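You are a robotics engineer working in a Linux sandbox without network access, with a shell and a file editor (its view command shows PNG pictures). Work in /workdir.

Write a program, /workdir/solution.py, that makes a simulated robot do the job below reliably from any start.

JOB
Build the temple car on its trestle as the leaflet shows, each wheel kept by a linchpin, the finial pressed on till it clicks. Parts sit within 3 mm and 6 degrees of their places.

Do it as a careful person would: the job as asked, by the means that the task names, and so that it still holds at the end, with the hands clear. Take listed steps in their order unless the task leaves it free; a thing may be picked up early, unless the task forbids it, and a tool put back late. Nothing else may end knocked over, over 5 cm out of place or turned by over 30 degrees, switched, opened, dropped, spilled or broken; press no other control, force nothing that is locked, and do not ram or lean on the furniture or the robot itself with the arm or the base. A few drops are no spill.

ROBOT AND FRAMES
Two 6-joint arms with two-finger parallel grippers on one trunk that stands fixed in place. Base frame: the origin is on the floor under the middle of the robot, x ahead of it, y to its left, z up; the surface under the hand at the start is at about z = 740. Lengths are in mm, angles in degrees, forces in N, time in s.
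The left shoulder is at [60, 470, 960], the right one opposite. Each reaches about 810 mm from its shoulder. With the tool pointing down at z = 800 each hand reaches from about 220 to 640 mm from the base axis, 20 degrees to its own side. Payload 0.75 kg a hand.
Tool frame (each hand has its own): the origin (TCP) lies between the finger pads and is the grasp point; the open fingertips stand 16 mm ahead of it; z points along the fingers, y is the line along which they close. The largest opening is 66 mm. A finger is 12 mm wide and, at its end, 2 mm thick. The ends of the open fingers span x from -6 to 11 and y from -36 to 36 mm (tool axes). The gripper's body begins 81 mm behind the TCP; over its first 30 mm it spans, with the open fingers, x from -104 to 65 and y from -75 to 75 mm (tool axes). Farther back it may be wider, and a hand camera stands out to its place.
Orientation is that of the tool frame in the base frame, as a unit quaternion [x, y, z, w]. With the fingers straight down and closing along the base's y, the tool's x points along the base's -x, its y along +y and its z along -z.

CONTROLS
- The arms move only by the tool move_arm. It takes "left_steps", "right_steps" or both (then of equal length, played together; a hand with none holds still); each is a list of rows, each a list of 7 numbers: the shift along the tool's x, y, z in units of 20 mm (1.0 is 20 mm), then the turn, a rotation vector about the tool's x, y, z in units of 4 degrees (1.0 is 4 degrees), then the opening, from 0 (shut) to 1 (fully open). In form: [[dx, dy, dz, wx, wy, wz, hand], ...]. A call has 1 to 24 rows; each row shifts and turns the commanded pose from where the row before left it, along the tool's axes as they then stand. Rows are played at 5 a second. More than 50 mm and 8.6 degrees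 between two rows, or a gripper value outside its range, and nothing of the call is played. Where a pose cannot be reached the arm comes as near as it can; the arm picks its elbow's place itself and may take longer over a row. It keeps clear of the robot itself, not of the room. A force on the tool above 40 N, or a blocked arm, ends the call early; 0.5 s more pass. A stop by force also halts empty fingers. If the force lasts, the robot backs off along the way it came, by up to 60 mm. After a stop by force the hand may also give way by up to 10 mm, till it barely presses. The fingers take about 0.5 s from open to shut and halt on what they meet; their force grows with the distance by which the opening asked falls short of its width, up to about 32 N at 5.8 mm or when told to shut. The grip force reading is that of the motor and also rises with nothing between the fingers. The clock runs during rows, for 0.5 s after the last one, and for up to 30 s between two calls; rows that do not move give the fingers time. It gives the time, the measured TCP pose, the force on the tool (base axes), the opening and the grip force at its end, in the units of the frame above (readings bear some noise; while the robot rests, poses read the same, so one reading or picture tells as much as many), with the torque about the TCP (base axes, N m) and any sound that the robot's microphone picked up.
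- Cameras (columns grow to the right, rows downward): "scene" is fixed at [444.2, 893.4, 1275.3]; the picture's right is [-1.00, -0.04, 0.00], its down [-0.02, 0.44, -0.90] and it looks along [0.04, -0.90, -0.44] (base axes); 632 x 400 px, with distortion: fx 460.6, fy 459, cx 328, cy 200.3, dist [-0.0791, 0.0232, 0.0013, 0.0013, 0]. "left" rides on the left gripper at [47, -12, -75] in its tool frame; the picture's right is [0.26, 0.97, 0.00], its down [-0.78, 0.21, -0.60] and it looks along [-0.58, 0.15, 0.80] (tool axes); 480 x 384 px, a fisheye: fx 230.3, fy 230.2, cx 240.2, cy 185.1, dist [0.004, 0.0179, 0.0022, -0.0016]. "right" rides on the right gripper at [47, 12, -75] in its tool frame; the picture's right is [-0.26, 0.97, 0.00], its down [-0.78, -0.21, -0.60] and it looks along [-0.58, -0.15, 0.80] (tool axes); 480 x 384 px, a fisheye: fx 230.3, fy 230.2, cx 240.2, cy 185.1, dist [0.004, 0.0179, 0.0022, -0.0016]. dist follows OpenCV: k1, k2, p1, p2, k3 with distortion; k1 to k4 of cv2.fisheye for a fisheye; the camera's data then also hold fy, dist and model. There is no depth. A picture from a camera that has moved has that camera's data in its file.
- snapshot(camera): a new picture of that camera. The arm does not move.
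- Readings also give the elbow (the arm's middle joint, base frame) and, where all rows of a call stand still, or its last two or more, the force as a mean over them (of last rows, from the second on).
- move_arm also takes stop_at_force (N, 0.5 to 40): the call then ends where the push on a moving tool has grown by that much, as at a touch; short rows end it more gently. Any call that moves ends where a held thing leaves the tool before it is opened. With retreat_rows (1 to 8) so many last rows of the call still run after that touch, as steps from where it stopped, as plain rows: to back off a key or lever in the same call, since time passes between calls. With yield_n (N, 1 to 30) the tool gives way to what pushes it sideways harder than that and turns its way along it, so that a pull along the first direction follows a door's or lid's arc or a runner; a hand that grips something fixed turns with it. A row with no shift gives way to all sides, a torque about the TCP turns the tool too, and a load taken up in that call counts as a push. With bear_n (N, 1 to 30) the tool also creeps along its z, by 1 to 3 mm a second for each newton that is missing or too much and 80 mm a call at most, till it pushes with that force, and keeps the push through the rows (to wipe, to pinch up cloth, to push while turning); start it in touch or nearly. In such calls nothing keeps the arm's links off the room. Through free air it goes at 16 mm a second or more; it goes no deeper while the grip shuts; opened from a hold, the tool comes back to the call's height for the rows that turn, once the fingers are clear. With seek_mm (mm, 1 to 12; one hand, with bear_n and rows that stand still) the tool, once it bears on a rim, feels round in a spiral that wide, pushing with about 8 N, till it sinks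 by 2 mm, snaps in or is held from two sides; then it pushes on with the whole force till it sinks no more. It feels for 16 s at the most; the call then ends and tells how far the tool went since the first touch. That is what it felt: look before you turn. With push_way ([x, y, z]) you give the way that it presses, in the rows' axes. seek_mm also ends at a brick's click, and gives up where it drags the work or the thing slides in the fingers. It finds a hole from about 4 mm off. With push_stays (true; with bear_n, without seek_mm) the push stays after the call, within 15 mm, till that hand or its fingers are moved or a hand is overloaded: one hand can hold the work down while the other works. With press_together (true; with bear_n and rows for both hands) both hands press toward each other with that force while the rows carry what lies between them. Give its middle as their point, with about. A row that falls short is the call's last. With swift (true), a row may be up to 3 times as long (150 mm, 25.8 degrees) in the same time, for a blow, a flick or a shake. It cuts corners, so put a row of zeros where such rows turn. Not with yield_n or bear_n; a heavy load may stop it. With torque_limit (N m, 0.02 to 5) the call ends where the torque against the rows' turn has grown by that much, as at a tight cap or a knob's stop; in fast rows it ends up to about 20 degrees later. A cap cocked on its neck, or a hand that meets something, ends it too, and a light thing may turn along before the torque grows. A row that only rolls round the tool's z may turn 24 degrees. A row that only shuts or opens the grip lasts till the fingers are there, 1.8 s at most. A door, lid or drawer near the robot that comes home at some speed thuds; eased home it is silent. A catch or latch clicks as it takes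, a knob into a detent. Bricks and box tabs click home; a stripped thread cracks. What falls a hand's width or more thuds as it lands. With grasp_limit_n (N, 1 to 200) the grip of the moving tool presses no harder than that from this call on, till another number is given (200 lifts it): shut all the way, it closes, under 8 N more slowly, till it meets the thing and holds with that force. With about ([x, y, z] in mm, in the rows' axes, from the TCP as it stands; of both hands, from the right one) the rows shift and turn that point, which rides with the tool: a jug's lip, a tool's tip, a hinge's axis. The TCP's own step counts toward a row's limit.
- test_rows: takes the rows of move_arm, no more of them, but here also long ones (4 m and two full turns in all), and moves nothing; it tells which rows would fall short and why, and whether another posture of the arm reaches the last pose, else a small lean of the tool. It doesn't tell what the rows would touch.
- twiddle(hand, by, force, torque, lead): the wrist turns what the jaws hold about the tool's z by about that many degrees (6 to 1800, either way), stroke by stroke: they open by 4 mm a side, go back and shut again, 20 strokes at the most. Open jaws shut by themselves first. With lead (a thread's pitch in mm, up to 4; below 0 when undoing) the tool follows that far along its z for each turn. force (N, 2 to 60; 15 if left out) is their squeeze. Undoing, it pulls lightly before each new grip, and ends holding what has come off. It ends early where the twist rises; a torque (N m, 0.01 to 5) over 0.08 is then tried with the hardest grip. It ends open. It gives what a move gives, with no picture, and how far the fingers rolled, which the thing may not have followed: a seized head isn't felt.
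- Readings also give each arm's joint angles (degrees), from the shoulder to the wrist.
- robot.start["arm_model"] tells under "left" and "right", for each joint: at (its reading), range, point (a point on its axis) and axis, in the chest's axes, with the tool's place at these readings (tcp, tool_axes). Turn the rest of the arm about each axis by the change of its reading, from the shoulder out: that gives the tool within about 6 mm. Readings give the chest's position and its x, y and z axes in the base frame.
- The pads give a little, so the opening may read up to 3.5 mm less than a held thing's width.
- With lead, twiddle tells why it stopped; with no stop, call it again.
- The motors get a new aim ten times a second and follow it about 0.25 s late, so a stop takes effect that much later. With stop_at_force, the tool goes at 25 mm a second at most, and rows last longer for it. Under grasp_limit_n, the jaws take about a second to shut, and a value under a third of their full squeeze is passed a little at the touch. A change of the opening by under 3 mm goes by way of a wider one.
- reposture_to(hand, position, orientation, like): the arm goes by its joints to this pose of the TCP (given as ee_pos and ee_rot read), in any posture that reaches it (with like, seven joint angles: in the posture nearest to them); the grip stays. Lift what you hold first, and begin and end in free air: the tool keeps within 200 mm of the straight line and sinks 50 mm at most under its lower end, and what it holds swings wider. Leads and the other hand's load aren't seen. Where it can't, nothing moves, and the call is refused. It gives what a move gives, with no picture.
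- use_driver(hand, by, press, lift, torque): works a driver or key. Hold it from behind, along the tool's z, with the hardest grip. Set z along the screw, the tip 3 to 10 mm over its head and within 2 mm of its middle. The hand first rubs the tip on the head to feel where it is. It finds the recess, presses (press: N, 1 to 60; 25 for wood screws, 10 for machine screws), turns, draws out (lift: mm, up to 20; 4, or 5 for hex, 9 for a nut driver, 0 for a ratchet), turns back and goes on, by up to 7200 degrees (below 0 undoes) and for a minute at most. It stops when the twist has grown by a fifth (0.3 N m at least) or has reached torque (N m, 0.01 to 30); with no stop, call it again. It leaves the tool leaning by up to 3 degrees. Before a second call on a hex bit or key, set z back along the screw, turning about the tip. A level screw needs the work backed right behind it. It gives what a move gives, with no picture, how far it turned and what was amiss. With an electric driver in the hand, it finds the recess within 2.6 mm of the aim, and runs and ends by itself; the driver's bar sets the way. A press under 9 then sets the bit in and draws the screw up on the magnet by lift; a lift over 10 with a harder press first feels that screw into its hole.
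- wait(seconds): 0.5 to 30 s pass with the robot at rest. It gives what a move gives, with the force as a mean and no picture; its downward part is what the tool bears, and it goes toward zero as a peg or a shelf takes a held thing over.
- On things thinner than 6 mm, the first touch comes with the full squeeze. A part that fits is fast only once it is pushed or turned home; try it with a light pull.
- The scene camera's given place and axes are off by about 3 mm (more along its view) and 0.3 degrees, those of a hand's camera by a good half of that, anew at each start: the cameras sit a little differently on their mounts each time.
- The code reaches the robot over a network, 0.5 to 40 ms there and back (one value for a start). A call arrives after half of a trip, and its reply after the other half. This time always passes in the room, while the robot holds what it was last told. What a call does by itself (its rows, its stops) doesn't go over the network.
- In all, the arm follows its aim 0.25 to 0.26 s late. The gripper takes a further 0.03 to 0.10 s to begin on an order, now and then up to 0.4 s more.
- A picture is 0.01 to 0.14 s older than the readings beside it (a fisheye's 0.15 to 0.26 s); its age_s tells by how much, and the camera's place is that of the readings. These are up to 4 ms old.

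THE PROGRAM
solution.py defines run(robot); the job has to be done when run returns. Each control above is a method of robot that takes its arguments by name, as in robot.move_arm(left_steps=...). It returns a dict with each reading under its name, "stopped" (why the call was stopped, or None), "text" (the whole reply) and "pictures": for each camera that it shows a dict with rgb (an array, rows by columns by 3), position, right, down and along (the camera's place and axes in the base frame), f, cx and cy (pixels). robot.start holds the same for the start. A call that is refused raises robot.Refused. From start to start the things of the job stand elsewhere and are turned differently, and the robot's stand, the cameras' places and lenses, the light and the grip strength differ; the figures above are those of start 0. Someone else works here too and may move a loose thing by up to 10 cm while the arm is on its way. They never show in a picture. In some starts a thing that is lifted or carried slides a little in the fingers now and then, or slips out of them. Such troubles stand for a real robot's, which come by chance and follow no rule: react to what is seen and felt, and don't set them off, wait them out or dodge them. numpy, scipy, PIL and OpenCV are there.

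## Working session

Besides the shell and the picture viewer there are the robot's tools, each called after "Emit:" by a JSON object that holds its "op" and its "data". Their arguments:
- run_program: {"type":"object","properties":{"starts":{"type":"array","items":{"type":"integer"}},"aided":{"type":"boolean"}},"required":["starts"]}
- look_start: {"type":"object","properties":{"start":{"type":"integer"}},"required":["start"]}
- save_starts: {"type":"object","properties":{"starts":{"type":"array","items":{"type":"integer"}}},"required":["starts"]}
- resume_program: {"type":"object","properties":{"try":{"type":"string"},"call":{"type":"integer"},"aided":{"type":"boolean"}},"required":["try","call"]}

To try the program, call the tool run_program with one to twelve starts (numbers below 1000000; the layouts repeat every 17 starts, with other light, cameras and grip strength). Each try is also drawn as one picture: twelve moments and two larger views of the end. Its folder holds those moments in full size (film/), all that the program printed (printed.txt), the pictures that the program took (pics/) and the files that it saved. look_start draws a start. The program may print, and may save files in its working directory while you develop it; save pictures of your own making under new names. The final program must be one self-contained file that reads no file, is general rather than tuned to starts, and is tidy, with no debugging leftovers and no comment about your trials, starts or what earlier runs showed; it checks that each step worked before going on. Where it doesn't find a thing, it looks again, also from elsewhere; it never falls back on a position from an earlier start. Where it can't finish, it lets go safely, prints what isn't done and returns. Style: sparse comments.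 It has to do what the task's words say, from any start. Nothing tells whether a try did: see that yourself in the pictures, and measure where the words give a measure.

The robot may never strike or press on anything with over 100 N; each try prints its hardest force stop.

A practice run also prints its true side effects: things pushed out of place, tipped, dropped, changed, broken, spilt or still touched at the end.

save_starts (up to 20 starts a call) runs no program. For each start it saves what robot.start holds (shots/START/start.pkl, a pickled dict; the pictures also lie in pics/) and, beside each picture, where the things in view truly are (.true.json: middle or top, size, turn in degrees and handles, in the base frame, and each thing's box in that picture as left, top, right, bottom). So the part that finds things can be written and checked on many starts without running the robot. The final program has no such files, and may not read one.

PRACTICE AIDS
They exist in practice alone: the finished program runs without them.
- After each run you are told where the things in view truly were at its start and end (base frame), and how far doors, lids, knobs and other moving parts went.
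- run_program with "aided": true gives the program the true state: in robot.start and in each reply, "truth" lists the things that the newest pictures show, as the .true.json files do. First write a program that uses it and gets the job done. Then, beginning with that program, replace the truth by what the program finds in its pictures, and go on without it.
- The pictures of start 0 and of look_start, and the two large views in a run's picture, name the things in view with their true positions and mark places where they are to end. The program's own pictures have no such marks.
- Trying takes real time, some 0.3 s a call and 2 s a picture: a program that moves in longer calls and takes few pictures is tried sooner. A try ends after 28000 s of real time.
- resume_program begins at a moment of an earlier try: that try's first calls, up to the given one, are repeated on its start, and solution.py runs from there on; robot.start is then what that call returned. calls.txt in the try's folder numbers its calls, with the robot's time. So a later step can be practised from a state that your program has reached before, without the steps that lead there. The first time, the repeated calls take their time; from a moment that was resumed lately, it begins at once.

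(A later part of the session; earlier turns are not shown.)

```bash
cd /workdir && cat src/a_base.py src/e_arm.py src/f_motion.py
```

```text
"""Builds the temple car with two arms, guided by edge models of the parts in the hand cameras."""
import collections
import copy
import functools
import itertools

import cv2
import numpy as np
from scipy.optimize import least_squares
from scipy.spatial.distance import cdist
from scipy.spatial.transform import Rotation

EX, EY, EZ = np.eye(3)
DEG = np.pi / 180
SIDE = {'left': 1, 'right': -1}
CORNERS = [(1, 1), (1, -1), (-1, 1), (-1, -1)]
norm = np.linalg.norm


class Trouble(Exception):
    """A step did not work and has to be tried anew."""


def unit(v):
    v = np.asarray(v, float)
    return v / np.maximum(norm(v, axis=-1, keepdims=True), 1e-12)


def skew(v):
    return np.array([[0, -v[2], v[1]], [v[2], 0, -v[0]], [-v[1], v[0], 0]])


def rot(v):
    a = norm(v)
    if a < 1e-12:
        return np.eye(3)
    k = skew(np.asarray(v) / a)
    return np.eye(3) + np.sin(a) * k + (1 - np.cos(a)) * k @ k


def rotvec(m):
    return Rotation.from_matrix(m[:3, :3]).as_rotvec()


def angle(a, b):
    return np.arctan2(norm(skew(a) @ b), np.dot(a, b))


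def swing(a, b):
    """The shortest turn that takes direction a to direction b."""
    axis = skew(a) @ b
    if norm(axis) < 1e-9:
        axis = skew(a) @ (EX if abs(a[0]) < 0.9 else EY)
    return rot(unit(axis) * angle(a, b))


def frame(p=(0, 0, 0), r=np.eye(3)):
    t = np.eye(4)
    t[:3, :3], t[:3, 3] = r, p
    return t


def inv(t):
    return frame(-t[:3, :3].T @ t[:3, 3], t[:3, :3].T)


def apply(t, x):
    return np.asarray(x, float) @ t[:3, :3].T + t[:3, 3]


def turns(axis, angles):
    """Frames turned about one axis by each of the angles."""
    k, a = np.pad(skew(axis), (0, 1)), np.asarray(angles, float)[..., None, None]
    return np.eye(4) + np.sin(a) * k + (1 - np.cos(a)) * (k @ k)


def circle(count):
    return np.arange(count) * 2 * np.pi / count


def shifted(t, d):
    return frame(d) @ t


def nudged(t, d):
    """Shifts t by d[:3] and turns it about its own origin by d[3:], in the outer frame's axes."""
    return frame(t[:3, 3] + d[:3], rot(d[3:]) @ t[:3, :3])


def offset(a, b):
    """The nudge that takes b to a."""
    return np.r_[a[:3, 3] - b[:3, 3], rotvec(a[:3, :3] @ b[:3, :3].T)]


def spread(shift, turn, axes=np.eye(4)):
    """Covariance of a nudge from its deviations in mm and degrees along the axes of a frame."""
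    root = np.kron(np.eye(2), axes[:3, :3]) * np.r_[np.ones(3) * shift, np.ones(3) * turn * DEG]
    return root @ root.T


# ---------------------------------------------------------------- arms

OPEN = 66.0
UPPER, FOREARM, WRIST = np.array([59.55, 0, 300]), 300.0, 199.8
LIMITS = np.array([(-120, 120), (-60, 71), (24, 160), (-166, 166), (16, 119), (-166, 166)]).T * DEG
MOUNT = {'left': frame((47.1, -12.5, -75.2), rot((-0.5444, -0.4185, 1.2644))),
         'right': frame((47.1, 12.5, -75.2), rot((-0.4482, -0.5827, 1.7594)))}
HAND = [Box(span(30), span(75), (-110, -79), 'hand'), Box(span(32), span(36), (-235, -110), 'hand'),
        Box((-112, -30), span(25), (-142, -92), 'hand')]


def links(q):
    """Frames of the upper arm, the forearm, the wrist and the tool, seen from the shoulder."""
    q = np.moveaxis(q, -1, 0)
    upper = turns(EZ, q[0]) @ turns(EY, q[1])
    fore = upper @ frame(UPPER) @ turns(EY, q[2])
    wrist = fore @ frame(FOREARM * EZ) @ turns(EZ, q[3]) @ turns(EY, q[4])
    return upper, fore, wrist, wrist @ turns(EZ, q[5]) @ frame(WRIST * EZ)


def joints(tool):
    x, y, z = np.moveaxis(tool[..., :3, 3] - WRIST * tool[..., :3, 2], -1, 0)
    far, upper = np.sqrt(x * x + y * y + z * z), norm(UPPER)
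    waist, line = np.arctan2(y, x), np.arccos(z / far)
    with np.errstate(invalid='ignore'):
        shoulder = line - np.arccos((upper ** 2 + far ** 2 - FOREARM ** 2) / (2 * upper * far)) - angle(UPPER, EZ)
        fore = line + np.arccos((FOREARM ** 2 + far ** 2 - upper ** 2) / (2 * FOREARM * far))
    m = turns(EY, -fore) @ turns(EZ, -waist) @ tool
    return np.stack([waist, shoulder, fore - shoulder, np.arctan2(m[..., 1, 2], m[..., 0, 2]),
                     np.arccos(np.clip(m[..., 2, 2], -1, 1)), np.arctan2(m[..., 2, 1], -m[..., 2, 0])], -1)


def strain(q):
    """Grows as joints come near their limits."""
    room = np.nan_to_num(np.minimum(q - LIMITS[0], LIMITS[1] - q)).clip(0) / DEG
    return np.where(room.min(-1) > 0, (np.exp(-room / 10) + 6 * np.exp(-room / 0.7)).sum(-1), np.inf)


def fingers(width):
    """The two fingertips, and the rest of the fingers."""
    tips, rest = [], []
    for s in (1, -1):
        end, knee, root = (s * (width / 2 + np.array(y)) for y in ((0, 1.4), (4.5, 20.2), (6.5, 29)))
        tips.append(Box((-17.8, 17.7), knee, (-28, 16.8), 'hand', taper=((-1.45, 8.4), end)))
        rest += [Box((-27, 34), root, (-48, -28), 'hand', taper=((-17.8, 17.7), knee)),
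                 Box((-27, 34), root, (-79, -48), 'hand')]
    return tips, rest


@functools.cache
def hand_balls(name, width):
    """Balls that cover the gripper, its wrist and what is mounted on it."""
    balls = [(x, y, -93, 16) for x in (-17, 20) for y in np.linspace(-62, 62, 8)]
    balls += [(0, y, -108, 30) for y in (-45, 45)] + [(0, 0, z, 46) for z in (-128, -170, -212)]
    balls += [(-86, -10, -116, 26), (-86, 10, -116, 26), (-52, 0, -114, 25), (51, -13 * SIDE[name], -83, 15)]
    for s in (1, -1):
        for back in (1, 3.2, 6, 10, 15, 22, 31, 42, 54, 66, 80):
            radius = min(0.9 + 0.17 * back, 14)
            low, high = max(-1.45 - 0.365 * back, -24) + 0.7 * radius, 8.4 + 0.21 * back - 0.7 * radius
            high += 8 * (back == 66)
            balls += [(x, s * (width / 2 + 0.1 * back + radius), 16.8 - back, radius)
                      for x in np.linspace(low, high, 4 if back < 5 else 3)]
    return np.array(balls)


def carried(poses, balls):
    centres = balls[:, :3] @ np.swapaxes(poses[..., :3, :3], -1, -2) + poses[..., None, :3, 3]
    return np.concatenate([centres, np.broadcast_to(balls[:, 3:], centres.shape[:-1] + (1,))], -1)


class Arm:
    """One arm in the board's frame. It learns the errors of its readings from its camera."""

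    PRIOR = np.r_[np.full(6, 2.5 * DEG), np.full(3, 30), 0.3 * DEG, 0.3 * DEG, 2 * DEG]

    def __init__(self, robot, name):
        self.robot, self.name = robot, name
        self.shoulder = frame((60, 470 * SIDE[name], 960))
        self.stand = self.base = self.shoulder
        self.mount, self.errors, self.sights = MOUNT[name], np.zeros(12), []
        self.way, self.bias, self.miss = np.zeros((3, 6))
        self.opening, self.load, self.hold, self.girth = OPEN, None, None, 0.0
        self.busy = self.engaged = self.slipped = self.astray = self.clicked = False
        self.white, self.selfies = PAINTS['mat'], []
        self.read(robot.start)
        self.aim = self.want = self.q
        radii = self.balls(self.q, OPEN)[:, 3]
        self.coarse = (radii > 14.5) | (np.arange(len(radii)) % 4 == 0)

    @property
    def gape(self):
        return self.width if self.load else self.opening

    def read(self, reply):
        turn = Rotation.from_quat(reply[self.name + '_ee_rot']).as_matrix()
        self.q = joints(inv(self.shoulder) @ frame(reply[self.name + '_ee_pos'], turn))
        if self.load:
            self.load.pose = self.tool() @ self.hold
            self.slipped |= abs(reply[self.name + '_width'] - self.width) > 2.5
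        self.width, self.reply = reply[self.name + '_width'], reply
        self.clicked |= any(sound in str(reply.get('heard')) for sound in ('snap', 'click'))

    def call(self, control, **arguments):
        reply = control(**arguments)
        for arm in self, self.other:
            arm.read(reply)

    def tool(self, q=None):
        return self.base @ links((self.q if q is None else q) + self.errors[:6])[-1]

    def solve(self, tool):
        return joints(inv(self.base) @ tool) - self.errors[:6]

    def slopes(self, point):
        """How a frame that rides with the tool moves with each joint."""
        here = self.tool() @ point
        return np.array([offset(t @ point, here) for t in self.tool(self.q + 1e-5 * np.eye(6))]).T / 1e-5

    def calibrate(self, camera, cov):
        """Refits joint offsets and base to all camera poses found so far, and most closely to this one."""
        self.sights.append((self.q, camera, cov))
        q, seen, cov = (np.array(a) for a in zip(*self.sights[:-40][:8], *self.sights[-40:]))
        floor = np.r_[np.ones(len(q) - 1), 0.1][:, None, None] * spread(0.4, 0.1)
        weight = np.linalg.inv(np.linalg.cholesky(cov + floor))

        def misses(errors):
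            cameras = nudged(self.stand, errors[6:]) @ links(q + errors[:6])[-1] @ self.mount
            turn = Rotation.from_matrix(seen[:, :3, :3] @ cameras[:, :3, :3].swapaxes(1, 2)).as_rotvec()
            miss = np.einsum('nij,nj->ni', weight, np.c_[seen[:, :3, 3] - cameras[:, :3, 3], turn])
            return np.r_[miss.ravel(), errors / self.PRIOR]

        self.errors = least_squares(misses, self.errors, x_scale=self.PRIOR, loss='soft_l1', f_scale=2, max_nfev=12).x
        self.base = nudged(self.stand, self.errors[6:])
        self.read(self.reply)

    def balls(self, q, width):
        upper, fore, _, tool = (self.base @ t for t in links(q + self.errors[:6]))
        along = np.linspace(0, 1, 6)[:, None]
        return np.concatenate([carried(tool, hand_balls(self.name, width)),
                               carried(fore, along * (0, 0, 260, 0) + (0, 0, 0, 48)),
                               carried(upper, along[2:] * (0, 0, 300, 0) + (0, 0, 0, 55))], -2)

    def things(self):
        """The gripper and the forearm as they stand."""
        tips, rest = fingers(self.width)
        fore = self.base @ links(self.q + self.errors[:6])[1]
        eye = Box((42, 67), span(13, -13 * SIDE[self.name]), (-98, -80), 'hand')
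        return [Thing(tips, rest + HAND + [eye], self.tool()),
                Thing([], [Box(span(30), span(34), (-50, FOREARM), 'hand')], fore)]

    def send(self, aims):
        """Plays joint aims as rows; the robot keeps the last aim between calls."""
        aims = np.vstack([self.aim, *aims])
        aims[:, 1] = aims[:, 1].clip(None, 69.9 * DEG)
        poses = links(aims)[-1]
        steps = [inv(a) @ b for a, b in zip(poses, poses[1:])]
        rows = [np.r_[s[:3, 3] / 20, rotvec(s) / (4 * DEG), self.opening / OPEN].round(6).tolist() for s in steps]
        for first in range(0, len(rows), 24):
            self.call(self.robot.move_arm, **{self.name + '_steps': rows[first:first + 24]})
            if stopped := self.reply['stopped'] or 'out of reach' * ('out of reach' in self.reply['text']):
                note('STOP', self.reply['text'][:200].replace('\n', ' '))
                self.repose()
                raise Trouble(f'the {self.name} arm stopped: {stopped}')
        self.aim = aims[-1]
        for arm in self, self.other:
            if arm.slipped:
                raise Trouble(f'a part has slipped in the {arm.name} hand')

    def repose(self):
        """An absolute move to where the arm is, after which the robot's aim is known exactly."""
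        self.way, self.bias, self.miss = np.zeros((3, 6))
        self.aim, self.want = self.q + self.lead(self.q), self.q
        tool = self.shoulder @ links(self.aim)[-1]
        like = np.insert(self.aim / DEG * ((-1, 1, 1, -1, 1, -1) if self.name == 'left' else 1), 2, 0)
        self.call(self.robot.reposture_to, hand=self.name, position=tool[:3, 3].tolist(), like=like.tolist(),
                  orientation=Rotation.from_matrix(tool[:3, :3]).as_quat().tolist())

    def grip(self, opening):
        self.opening = min(opening, OPEN)
        self.settle()

    def settle(self, aims=()):
        """Ends a move with the joints' friction unloaded, so that the arm does not creep."""
        last = [self.aim, *aims][-1] - self.lead(self.want)
        self.way = np.zeros(6)
        self.send([*aims] + 2 * [last + self.lead(self.want)])

    def relax(self):
        """Aims at where the arm is, so that it presses on nothing."""
        (self.way, self.bias, self.miss), self.want = np.zeros((3, 6)), self.q
        self.send(np.linspace(self.aim, self.q + self.lead(self.q), 3)[1:])

    def lead(self, q):
        """How far the aim has to run ahead of the joints, against their sag and their friction."""
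        reach = norm(links(q)[-1][:2, 3]) / 1000
        sag = np.array([0, 0.33 + 1.9 * reach, 0.1 + 0.65 * reach, 0, 0, 0])
        play = np.array([0.11, 0.5 + 1.2 * reach, 0.32, 0.08, 0.15, 0.08])
        return (play * self.way - sag) * DEG

    def follow(self, path, pace=36.0):
        aims = [self.aim]
        for a, b in zip(path, path[1:]):
            self.way = np.sign(b - a)
            start, end = aims[-1], b + self.lead(b)
            poses = links(np.linspace(start, end, 21))[-1]
            moves = np.array([offset(s, t) for s, t in zip(poses, poses[1:])])
            count = 20 * max(norm(moves[:, :3], axis=1).max() / pace, norm(moves[:, 3:], axis=1).max() / (7.5 * DEG))
            count = int(max(count, np.abs(end - start).max() / (10 * DEG)))
            share = np.cumsum(np.r_[0.4, np.ones(count), 0.5, 0.2])
            aims += list(start + (end - start) * share[:, None] / share[-1])
        self.bias, self.want = np.zeros(6), path[-1]
        self.settle(aims[1:] + 2 * aims[-1:])
        self.learn(np.eye(4))

    def learn(self, point):
        self.miss = offset(self.tool(self.want) @ point, self.tool() @ point)
        self.bias += self.miss * np.repeat((0.45, 0.15), 3)

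    def step(self, target, point=np.eye(4)):
        """One short move that brings a frame on the tool to the target."""
        want, aim = (self.solve(t @ inv(point)) for t in (target, nudged(target, self.bias)))
        if not np.isfinite(want + aim).all():
            raise Trouble(f'the {self.name} arm is at the end of its reach')
        slopes = self.slopes(point)
        move = want - self.want + 0.5 * np.linalg.solve(slopes, self.miss * np.repeat((1, 0), 3))
        move *= norm(slopes[:3], axis=0) + 20
        way, before = self.way, self.lead(want)
        self.way = np.clip(way + 2 * move, -1, 1)
        start, end = self.aim + self.lead(want) - before, aim + self.lead(want)
        count = int(norm(offset(self.tool(end), self.tool(start)) * np.repeat((1, 100), 3)) / 7) + 1
        self.want = want
        self.send(np.linspace(start, end, count + 1)[int(abs(self.way - way)[1] < 0.5):])
        self.learn(point)

    def glide(self, target, point=np.eye(4), stride=12.0):
        """A straight move in corrected steps."""
        start = self.tool(self.want) @ point
        way = offset(target, start)
        count = int(max(norm(way[:3]) / stride, norm(way[3:]) / (5 * DEG)) + 0.99)
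        for k in range(1, count + 1):
            self.step(nudged(start, way * k / count), point)


# ---------------------------------------------------------------- getting about

class Room:
    """What stands where, and how the arms get past it."""

    def __init__(self, robot):
        self.robot = robot
        self.arms = left, right = [Arm(robot, name) for name in SIDE]
        left.other, right.other = right, left
        self.board, self.car = board_model(), car_model()
        self.leaflet = leaflet_model(frame((160, 130, TABLE)), 330)
        self.trunk = Thing([], [Box((-300, 200), span(610), (0, 835), 'none')] +
                           [Box(span(90, 60), span(90, 470 * s), (835, 900), 'none') for s in (1, -1)])
        self.parts, self.fences = [], [self.leaflet, Thing([], [Box(span(260), span(460), (0, 100), 'none')])]
        self.anchor(frame((-520, 0, -760)), self.arms)

    def anchor(self, base, arms):
        self.trunk.pose = base
        for arm in arms:
            arm.stand = arm.base = base @ arm.shoulder

    def things(self, *but):
        parts = [p for p in self.parts if p.pose is not None and p not in but]
        return [self.board, self.car, self.trunk] + parts

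    def room(self, arm, q, width, hold=None, load=None, but=()):
        """The gap between the things and an arm in the postures q, with what it holds."""
        balls = arm.balls(q, width)
        if load:
            balls = np.concatenate([balls, carried(arm.tool(q) @ hold, load.kind.balls)], -2)
        return clearance(balls, self.things(load, arm.other.load, *but) + self.fences)

    def body(self, arm, q):
        balls = arm.balls(q, arm.gape)[..., arm.coarse, :]
        if arm.load:
            balls = np.concatenate([balls, carried(arm.tool(q) @ arm.hold, arm.load.kind.balls[::3])], -2)
        return balls

    def apart(self, arm, q):
        """The gap between the two arms."""
        a, b = self.body(arm, q), self.body(arm.other, arm.other.q)
        gap = cdist(a[..., :3].reshape(-1, 3), b[:, :3]) - b[:, 3]
        return (gap.min(1).reshape(a.shape[:-1]) - a[..., 3]).min(-1)

    def route(self, arm, goal):
        """The shortest of a family of joint paths that rise, cross over and come down."""
        def gaps(q):
            return np.minimum(self.room(arm, q, arm.gape, arm.hold, arm.load), self.apart(arm, q) - 15)

        ends = np.array([arm.q, goal])
        tips, tight = arm.tool(ends)[:, :3, 3], gaps(ends)

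        @functools.cache
        def free(i, j, margin):
            q = np.linspace(nodes[i], nodes[j], int(lengths[i, j] / (1.6 * DEG)) + 2)
            need = np.minimum(tight - 2, 0.5 * margin) + margin / 120 * cdist(arm.tool(q)[:, :3, 3], tips)
            return all((gaps(q[k]) > need[k].min(1).clip(None, margin)).all() for k in np.s_[::4, :])

        lifts = [(0, -s, e, 0, 0, 0) for s, e in ((0, 0), (4, 0), (4, 6), (8, 2), (9, 12), (6, -8), (14, 5), (16, 20),
                                                  (14, -12), (24, 12), (24, -15), (36, 30))]
        nodes = np.clip((ends[:, None] + np.array(lifts) * DEG).reshape(-1, 6), *(LIMITS + [[-0.1], [0.08]]))
        nodes = np.vstack([nodes, np.r_[ends[:, 0].mean(), 0, 85 * DEG, ends[:, 3:].mean(0)]])
        lengths = cdist(*2 * [nodes * (1, 1, 0.8, 0.4, 0.4, 0.25)])
        n = len(lifts)
        paths = [list(dict.fromkeys((0, i, *via, n + j, n))) for i in range(n) for j in range(n) for via in ((), (-1,))]
        paths.sort(key=lambda p: lengths[p[:-1], p[1:]].sum() + 0.03 * len(p))
        for margin, path in itertools.product((24, 10), paths):
            if all(free(*edge, margin) for edge in sorted(zip(path, path[1:]), key=lambda edge: lengths[edge])):
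                return nodes[path]

    def travel(self, arm, goal, pace=36.0):
        path = self.route(arm, goal) if self.apart(arm, goal) > 15 else None
        if path is None and not arm.other.busy:
            self.park(arm.other)
            path = self.route(arm, goal)
        if path is None:
            raise Trouble(f'no free way for the {arm.name} arm')
        arm.follow(path, pace)

    def park(self, arm):
        goal = np.array([-10 * SIDE[arm.name], 0, 95, 0, 60, 0]) * DEG
        if np.abs(arm.q - goal).max() > 3 * DEG and (path := self.route(arm, goal)) is not None:
            arm.follow(path)

    def vantages(self, arm, spot, favour, distances=(190, 240), marks=None, but=()):
        """Postures from which the arm's camera sees the spot, the best first."""
        sight = inv(arm.mount @ turns(EX, 21 * DEG))
        ways = turns(EZ, np.arange(0, 360, 15) * DEG)[:, None] @ turns(EY, np.arange(107, 180, 13) * DEG)
        ways = (ways[..., None, :, :] @ turns(EZ, np.arange(0, 360, 30) * DEG)).reshape(-1, 4, 4)
        tools = np.concatenate([frame(spot) @ ways @ frame(-far * EZ) @ sight for far in distances])
        q, eyes = arm.solve(tools), (tools @ arm.mount)[:, :3, 3]
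        cost = strain(q) + favour(unit(eyes - spot)) + norm(eyes - spot, axis=1) / 200
        cost += 0.25 * np.nan_to_num(norm(q - arm.q, axis=1))
        order = np.argsort(cost)[:min(np.isfinite(cost).sum(), 600)]
        for some in np.array_split(order, len(order) // 40 + 1):
            good = self.room(arm, q[some], arm.gape, arm.hold, arm.load) > 26
            if arm.other.busy:
                good &= self.apart(arm, q[some]) > 50
            for k in some[good]:
                if marks is not None:
                    hands = arm.other.things() if arm.other.busy else []
                    far = cast(self.things(*but) + hands, eyes[k], unit(marks - eyes[k]))[0]
                    if (far > norm(marks - eyes[k], axis=1) - 2).mean() < 0.6:
                        continue
                yield q[k]

    def face(self, arm, spot, favour, *args, **kwargs):
        for q in itertools.islice(self.vantages(arm, np.asarray(spot, float), favour, *args, **kwargs), 0, 30, 6):
            try:
                self.travel(arm, q)
                return True
            except Trouble as trouble:
                print(trouble)
        return False
```

```bash
cd /workdir && cat src/h_grasp.py src/i_fit.py
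```

```text
# ---------------------------------------------------------------- picking up

TIP = np.array((3.4, 0, 16.8))
HOPELESS = 25.0
Grasp = collections.namedtuple('Grasp', 'cost arm part flip tool width way')


@functools.cache
def grasps(kind, count):
    """Tool poses in a part's frame by style and spin, with each style's width and drawback."""
    tools, widths, costs = [], [], []
    bites = [(3.5, 0), (6, 0), (10, 0)] + [(4, 0.22), (4, 0.45)] * (count > 24 and kind.grips[0][1] > 15)
    for (height, radius), tilt, (bite, aside) in itertools.product(kind.grips, circle(count * 5 // 4), bites):
        rise = 2 * np.sin(tilt) ** 2 * (height < kind.low + 8)
        grip = -aside * radius * np.sign(np.sin(tilt)), 0, height + rise
        tool = frame(grip) @ turns(EY, np.pi - tilt) @ frame(bite * EZ - TIP)
        if clearance(carried(tool[None], hand_balls('left', 2 * radius + 3)), [Thing(kind.shapes)])[0] > 0:
            tools.append(turns(EZ, circle(count)) @ tool)
            widths.append(radius * (2 - 0.3 * aside ** 2))
            costs.append(0.4 - 0.4 * np.cos(tilt - 0.6) + 5 / bite + 11 * aside + 0.5 * (height != kind.grips[0][0]))
    return np.array(tools), np.outer(widths, np.ones(count)), np.outer(costs, np.ones(count))


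class Hands(Sight):
    """Chooses grasps and picks parts up."""

    def effort(self, arm, part, tools, widths, slack, way, extra=()):
        """How awkward it is to bring the open fingers to each tool pose, and to shift the part along its way."""
        stages = [tools @ frame(-back * EZ) for back in (0, 18, 45)]
        q = arm.solve(np.array(stages + [frame(shift) @ tools for shift in np.reshape(way, (-1, 3))[-2:]]))
        cost = strain(q).max(0)
        board, *things = *self.things(part), *self.fences, *extra
        checks = ((q[:1], [board], slack, 1.5, 0), (q[:1], things, slack, 3, -4), (q[:1], things, -2, 1.2, -4),
                  (q[1:3], things + [board], slack, 3, -4), (q[3:], things + [board], 0, 3, -4))
        for width, (postures, some, gape, near, least) in itertools.product(np.unique(widths), checks):
            k = np.isfinite(cost) & (widths == width)
            gap = clearance(arm.balls(postures[:, k], min(width + gape, OPEN)) * (1, 1, 1, 1.15), some, 12.0).min(0)
            cost[k] += np.where(gap > least, 2 * np.exp(-gap.clip(least) / near) - gap.clip(None, 0), np.inf)
        return cost

    def ways_out(self, part):
        """Series of shifts by which a part comes free: off its peg, or out from under things and up."""
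        if any(arm.load is part for arm in self.arms):
            return [[np.zeros(3)]]
        if shifts := part.way_off():
            return [shifts]

        def gaps(shifts, things):
            return clearance(carried(part.pose, part.kind.balls) + (shifts @ np.eye(3, 4))[..., None, :], things, 4.0)

        shifts = np.vstack([np.zeros(3)] + [far * turns(EZ, circle(16))[:, :3, 0] for far in (8, 16, 26, 40)])
        path = np.array([s * shifts + z * EZ for s, z in ((0.3, 2), (0.6, 2), *((1, z) for z in range(4, 60, 5)))])
        costs, ways = ((4 - gaps(path, self.things(part)[1:])) ** 2 + norm(shifts, axis=1) / 25).sum(0), []
        for shift in shifts[costs.argsort()[:(costs < 1.3 * costs.min() + 0.1).sum()]]:
            if all(norm((shift - way[-1])[:2]) > 25 for way in ways):
                lifts = shift + np.arange(35, 90, 10)[:, None] * EZ
                lift = lifts[gaps(lifts, self.things(part)).argmax()]
                ways.append([3 * EZ, shift + 3 * EZ, lift] if shift.any() else [lift])
        return ways

    def styles(self, part, goal=None, lift=20 * EZ, count=24):
        """For each arm, the grasps with which it can bring a part to a goal, with their costs."""
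        found, period = {}, count // 4 if part.kind is ROOF else 1
        for arm in self.arms:
            tools, widths, costs = grasps(part.kind, count)
            if goal is not None:
                costs = costs + self.effort(arm, part, goal @ tools, widths, 6, lift)
                costs = np.tile(costs.reshape(len(tools), -1, period).min(1), count // period)
            found[arm] = [a[np.isfinite(costs)] for a in (tools, widths, costs)]
        return found

    def best_grasp(self, part, styles, extra=()):
        """Which of these grasps suits the part best as it lies."""
        best = Grasp(np.inf, *6 * [None])
        for arm, flip, way in itertools.product(styles, part.kind.flips, self.ways_out(part)):
            tools, widths, costs = (a[styles[arm][2] < best.cost] for a in styles[arm])
            if len(tools):
                poses = part.pose @ flip @ tools
                costs += self.effort(arm, part, poses, widths, 8, way, extra)
                for tried in part.tried:
                    costs += 1.5 * np.exp(3 * ((poses * tried)[:, :3, :3].sum((1, 2)) - 3))
                if costs[k := costs.argmin()] < best.cost:
                    best = Grasp(costs[k], arm, part, flip, tools[k], widths[k], way)
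        return best

    def standoff(self, arm, tool):
        """A pose back along the fingers from which the open hand can travel freely."""
        poses = np.array([shifted(tool @ frame(-far * EZ), up * EZ) for up in (0, 20) for far in (45, 60, 75, 30)])
        q = arm.solve(poses)
        good = np.isfinite(strain(q))
        if not good.any():
            raise Trouble(f'the {arm.name} arm has no room to draw back')
        gaps = np.minimum(self.room(arm, q[good], arm.gape), self.apart(arm, q[good]) - 15)
        return poses[good][(gaps.clip(None, 14) - 12 * (np.flatnonzero(good) > 3)).argmax()]

    def approach(self, grasp):
        _, arm, part, flip, tool, width, way = grasp
        tool, slacks = part.pose @ flip @ tool, np.array([8, 10, 14])
        part.tried.append(tool)
        costs = self.effort(arm, part, np.array(3 * [tool]), width + slacks, 0, way) + 12 / slacks
        arm.opening = min(width + slacks[costs.argmin()], OPEN)
        self.travel(arm, arm.solve(self.standoff(arm, tool)))

    def close_on(self, grasp):
        _, arm, part, flip, tool, width, _ = grasp
        pose, arm.engaged, part.doubtful = part.pose @ flip, True, True
        arm.glide(pose @ tool @ frame(-12 * EZ))
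        arm.glide(pose @ tool, stride=4)
        for _ in range(3):
            if norm(arm.miss[:3]) > 1.5:
                arm.step(pose @ tool)
        if norm(arm.miss[:3]) > 6:
            raise Trouble(f'the fingers do not get to the {part.kind.name}')
        arm.grip(width + 1.5)
        arm.grip(0)
        note('gripped', width, arm.width, offset(arm.tool(), pose @ tool)[:3])
        if not -4 - width / 25 < arm.width - width < 2.5:
            raise Trouble(f'the fingers missed the {part.kind.name}')
        hold = inv(arm.tool()) @ pose
        arm.load, arm.hold, arm.girth = part, shifted(hold, -apply(hold @ tool, TIP) * EY), arm.width

    def pick(self, grasp):
        arm, part = grasp.arm, grasp.part
        self.approach(grasp)
        before = part.pose
        fit = self.refine(part, [self.look(arm)], spread((2, 2, 0.6), (1, 1, 3)), rough=True)
        note('before grasp', part.kind.name, offset(part.pose, before) / np.repeat((1, DEG), 3), fit.share, fit.count)
        if fit.share < 0.3 or norm(offset(part.pose, before) * np.repeat((1, 30), 3)) > 4:
            part.pose, part.doubtful = before, part.confirmed < 2
        for other in self.loose():
            if other.doubtful and norm(other.middle - part.middle) < 280:
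                raise Trouble(f'the {other.kind.name} is not where it was seen')
        self.close_on(grasp)
        self.draw_out(arm, grasp.way)

    def draw_out(self, arm, shifts):
        start = arm.tool()
        for shift in shifts:
            arm.glide(shifted(start, shift), stride=9)
        arm.engaged = False

    def let_go(self, arm):
        arm.load, arm.busy, arm.astray, arm.engaged = None, False, False, True
        arm.relax()
        arm.grip(arm.width + 8)
        arm.glide(arm.tool() @ frame(-10 * EZ), stride=5)
        arm.engaged = False
        arm.glide(self.standoff(arm, arm.tool(arm.want) @ frame(10 * EZ)), stride=18)


# ---------------------------------------------------------------- putting on

FAINT = 0.18


class Fitter(Hands):
    """Brings a held part to its place."""

    def aim_at(self, arm, place, lift):
        """The place, spun about its axis as suits the arm best, and the effort."""
        goals = place @ turns(EZ, circle(4 if arm.load.kind is ROOF else 180))
        tools = goals @ inv(arm.hold)
        cost = self.effort(arm, arm.load, tools, np.full(len(goals), arm.width + 1), 6, lift)
        cost += 0.1 * np.nan_to_num(norm(arm.solve(tools) - arm.q, axis=1))
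        return goals[cost.argmin()], cost.min()

    def close_up(self, arm, mouth, kind=None):
        """A view that is true to what a part goes onto, and in which the hands hide no more than they do."""
        view = self.look(arm)
        if kind:
            below = {ROOF: PILLAR, ORANGE: ROOF, BLUE: ROOF, WHITE: ROOF, FINIAL: ROOF}.get(kind)
            outline = Outline(view, [p for p in self.parts if p.kind is below and p.fitted] or [self.car],
                              self.things() + view.hands + [self.leaflet], 2)
            outline.bold /= 1 + (norm(outline.x - mouth, axis=1) / (15 + kind.radius)) ** 4
            fit = Fit([outline], mouth, spread(1.0 if below else 0.5, 0.01)).fine()
            view.pose = inv(fit.move) @ view.pose
            note('  close up', arm.name, fit.nudge[:3], fit.share, fit.count, view.pose[:3, 3] - mouth)
        view.usable = view.lens
        return view

    def observe(self, arm, mouth, axis, anew):
        """The arms that see the place, once the other hand's camera has been brought to another side of it."""
        own, last = (unit((a.tool() @ a.mount)[:3, 3] - mouth) for a in (arm, arm.other))

        def favour(ways):
            cost = 3 * (ways @ own) ** 2 + 2 * anew * (ways @ last > 0.95)
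            cost += 8 * (np.abs(ways @ axis) - 0.65) ** 2 if arm.load.kind is WHEEL else 2 * (ways @ axis) ** 2
            if arm.load.kind is PIN:
                for up in 12, 22, 32:
                    ground = cast(self.things(arm.load) + [self.leaflet], mouth + up * axis, -ways)[1]
                    cost += 0.15 * (ground != PAINT['mat']) + 0.2 * (ground == PAINT['none'])
            return cost

        marks = mouth + np.array([(4 * a, 4 * b, z) for a, b in CORNERS for z in (2, 14)]) @ swing(EZ, axis).T
        arm.busy, arm.other.opening = True, OPEN
        there = self.face(arm.other, mouth + 5 * axis, favour, (170, 210, 260, 330), marks, (arm.load,))
        return [arm] + [arm.other] * there

    def measure_hold(self, arm, views):
        """Finds how the part lies in the fingers, and tells how well the views bear that out."""
        part, tool, found = arm.load, arm.tool(), []
        pad = apply(tool, TIP - 6 * EZ)
        guesses = [180] * (180 in part.kind.rests) + [0, 10, -10, 25, -25, 45, -45, 65, -65]
        for turn, rough in [(0, False)] + [(turn, True) for turn in guesses]:
            part.pose = frame(pad, rot(turn * DEG * tool[:3, 1])) @ frame(-pad) @ tool @ arm.hold
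            cov = spread((4, 1, 4), (3, 8, 3), tool) if rough else spread((1, 0.5, 1), (1.5, 3, 1.5), tool)
            fit = self.refine(part, views, cov, pad, rough)
            change = norm(offset(part.pose, tool @ arm.hold) * np.repeat((1, 40), 3))
            found.append((fit.share * np.interp(change, (2, 5, 30), (1 - 0.1 * rough, 0.87, 0.7)), change, part.pose))
            share, change, pose = max(found, key=lambda match: match[0])
            if rough and share > 0.4 and sum(norm(other[2][:3, 2:] - pose[:3, 2:]) < 1.5 for other in found) > 1:
                break
        note('  hold', [round(f[0], 2) for f in found], offset(pose, tool @ arm.hold) / np.repeat((1, DEG), 3))
        if share > FAINT:
            arm.hold = inv(tool) @ pose
        part.pose = tool @ arm.hold
        sketch(self, views, part)
        if share > FAINT and change > 5:
            raise Trouble(f'the {part.kind.name} has slid in the fingers')
        return share

    def insert(self, arm, goal, axis, depth):
        """Feeds the held part in, step by step, until it is home or goes no farther."""
        def height():
            return (arm.load.pose - goal)[:3, 3] @ axis

        level, free, trail = height(), arm.bias.copy(), []
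        leeway = np.r_[2.5 + 2.5 * np.abs(axis), np.full(3, DEG)]
        floor = -1.5 * axis[2]
        while height() > floor + 0.7 and (len(trail) < 6 or trail[-5] - trail[-1] > 1) and not arm.clicked:
            stride = 5 if 7 < height() < depth - 6 else 2
            level = max(np.clip(level - stride, height() - stride - 1.5, height() - 1), floor)
            arm.step(shifted(goal, level * axis), arm.hold)
            if height() > depth + 1:
                free = arm.bias.copy()
            arm.bias = np.clip(arm.bias, free - leeway, free + leeway)
            trail.append(height())
            note('   in', round(level, 1), (arm.load.pose - goal)[:3, 3], arm.miss[3:] / DEG, arm.bias[:3], arm.reply[arm.name + '_force'])
            if height() < 1.5 and level <= floor and trail[-2:][0] - trail[-1] < 0.3:
                break
        if arm.load.kind is not FINIAL or not depth:
            return height() < 2 + axis[2] * min(depth / 4, 3.5) or not depth
        for _ in range(20):
            if arm.clicked or height() > depth - 4:
                break
            arm.step(shifted(goal, (height() - 4) * axis), arm.hold)
            note('   press', (arm.load.pose - goal)[:3, 3], arm.bias[:3], arm.reply[arm.name + '_force'], arm.width)
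        return arm.clicked

    def put(self, arm, place, axis=EZ, depth=0.0):
        """Brings the held part to a place along an axis, lets go, and sees where it has come to rest."""
        part, kind, lift = arm.load, arm.load.kind, run_up(axis, depth)
        mouth = apply(place, (kind.low + depth) * EZ) if depth else apply(place, kind.middle)
        goal, share = self.aim_at(arm, place, lift)[0], 0
        self.travel(arm, arm.solve(shifted(goal, lift) @ inv(arm.hold)), 28)
        for attempt in range(6):
            if attempt % 2 == 0 or share < 0.3:
                eyes = self.observe(arm, mouth, axis, attempt > 0)
            arm.glide(shifted(goal, run_up(axis, depth, 12)), arm.hold, 3)
            share = self.measure_hold(arm, [self.close_up(eye, mouth, kind) for eye in eyes])
            if share < (FAINT if attempt else 0.3):
                continue
            if kind is not ROOF:
                goal = frame(goal[:3, 3], swing(part.pose[:3, 2], goal[:3, 2]) @ part.pose[:3, :3])
            target = shifted(goal, swing(EZ, axis) @ rot(attempt * np.pi / 2 * EZ) @ EX * 0.8 * (attempt > 1))
            arm.engaged = True
            arm.glide(shifted(target, run_up(axis, depth, 7)), arm.hold, 2)
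            if self.insert(arm, target, axis, depth):
                break
            note('JAM', kind.name, (arm.load.pose - goal)[:3, 3])
            arm.relax()
            for short in (7, 18):
                arm.glide(shifted(goal, run_up(axis, depth, short)), arm.hold, 6)
            arm.engaged = False
        else:
            arm.astray = True
            raise Trouble(f'the {kind.name} would not go on')
        self.let_go(arm)
        part.pose, part.confirmed = goal, 0
        views = [self.close_up(eye, mouth, kind) for eye in eyes]
        fit = self.refine(part, views, spread(1.5, 3))
        part.doubtful = fit.share < 0.3 or not part.sits_at(place)
        note('placed', kind.name, offset(part.pose, goal) / np.repeat((1, DEG), 3), fit.share)
        sketch(self, views, part)
```

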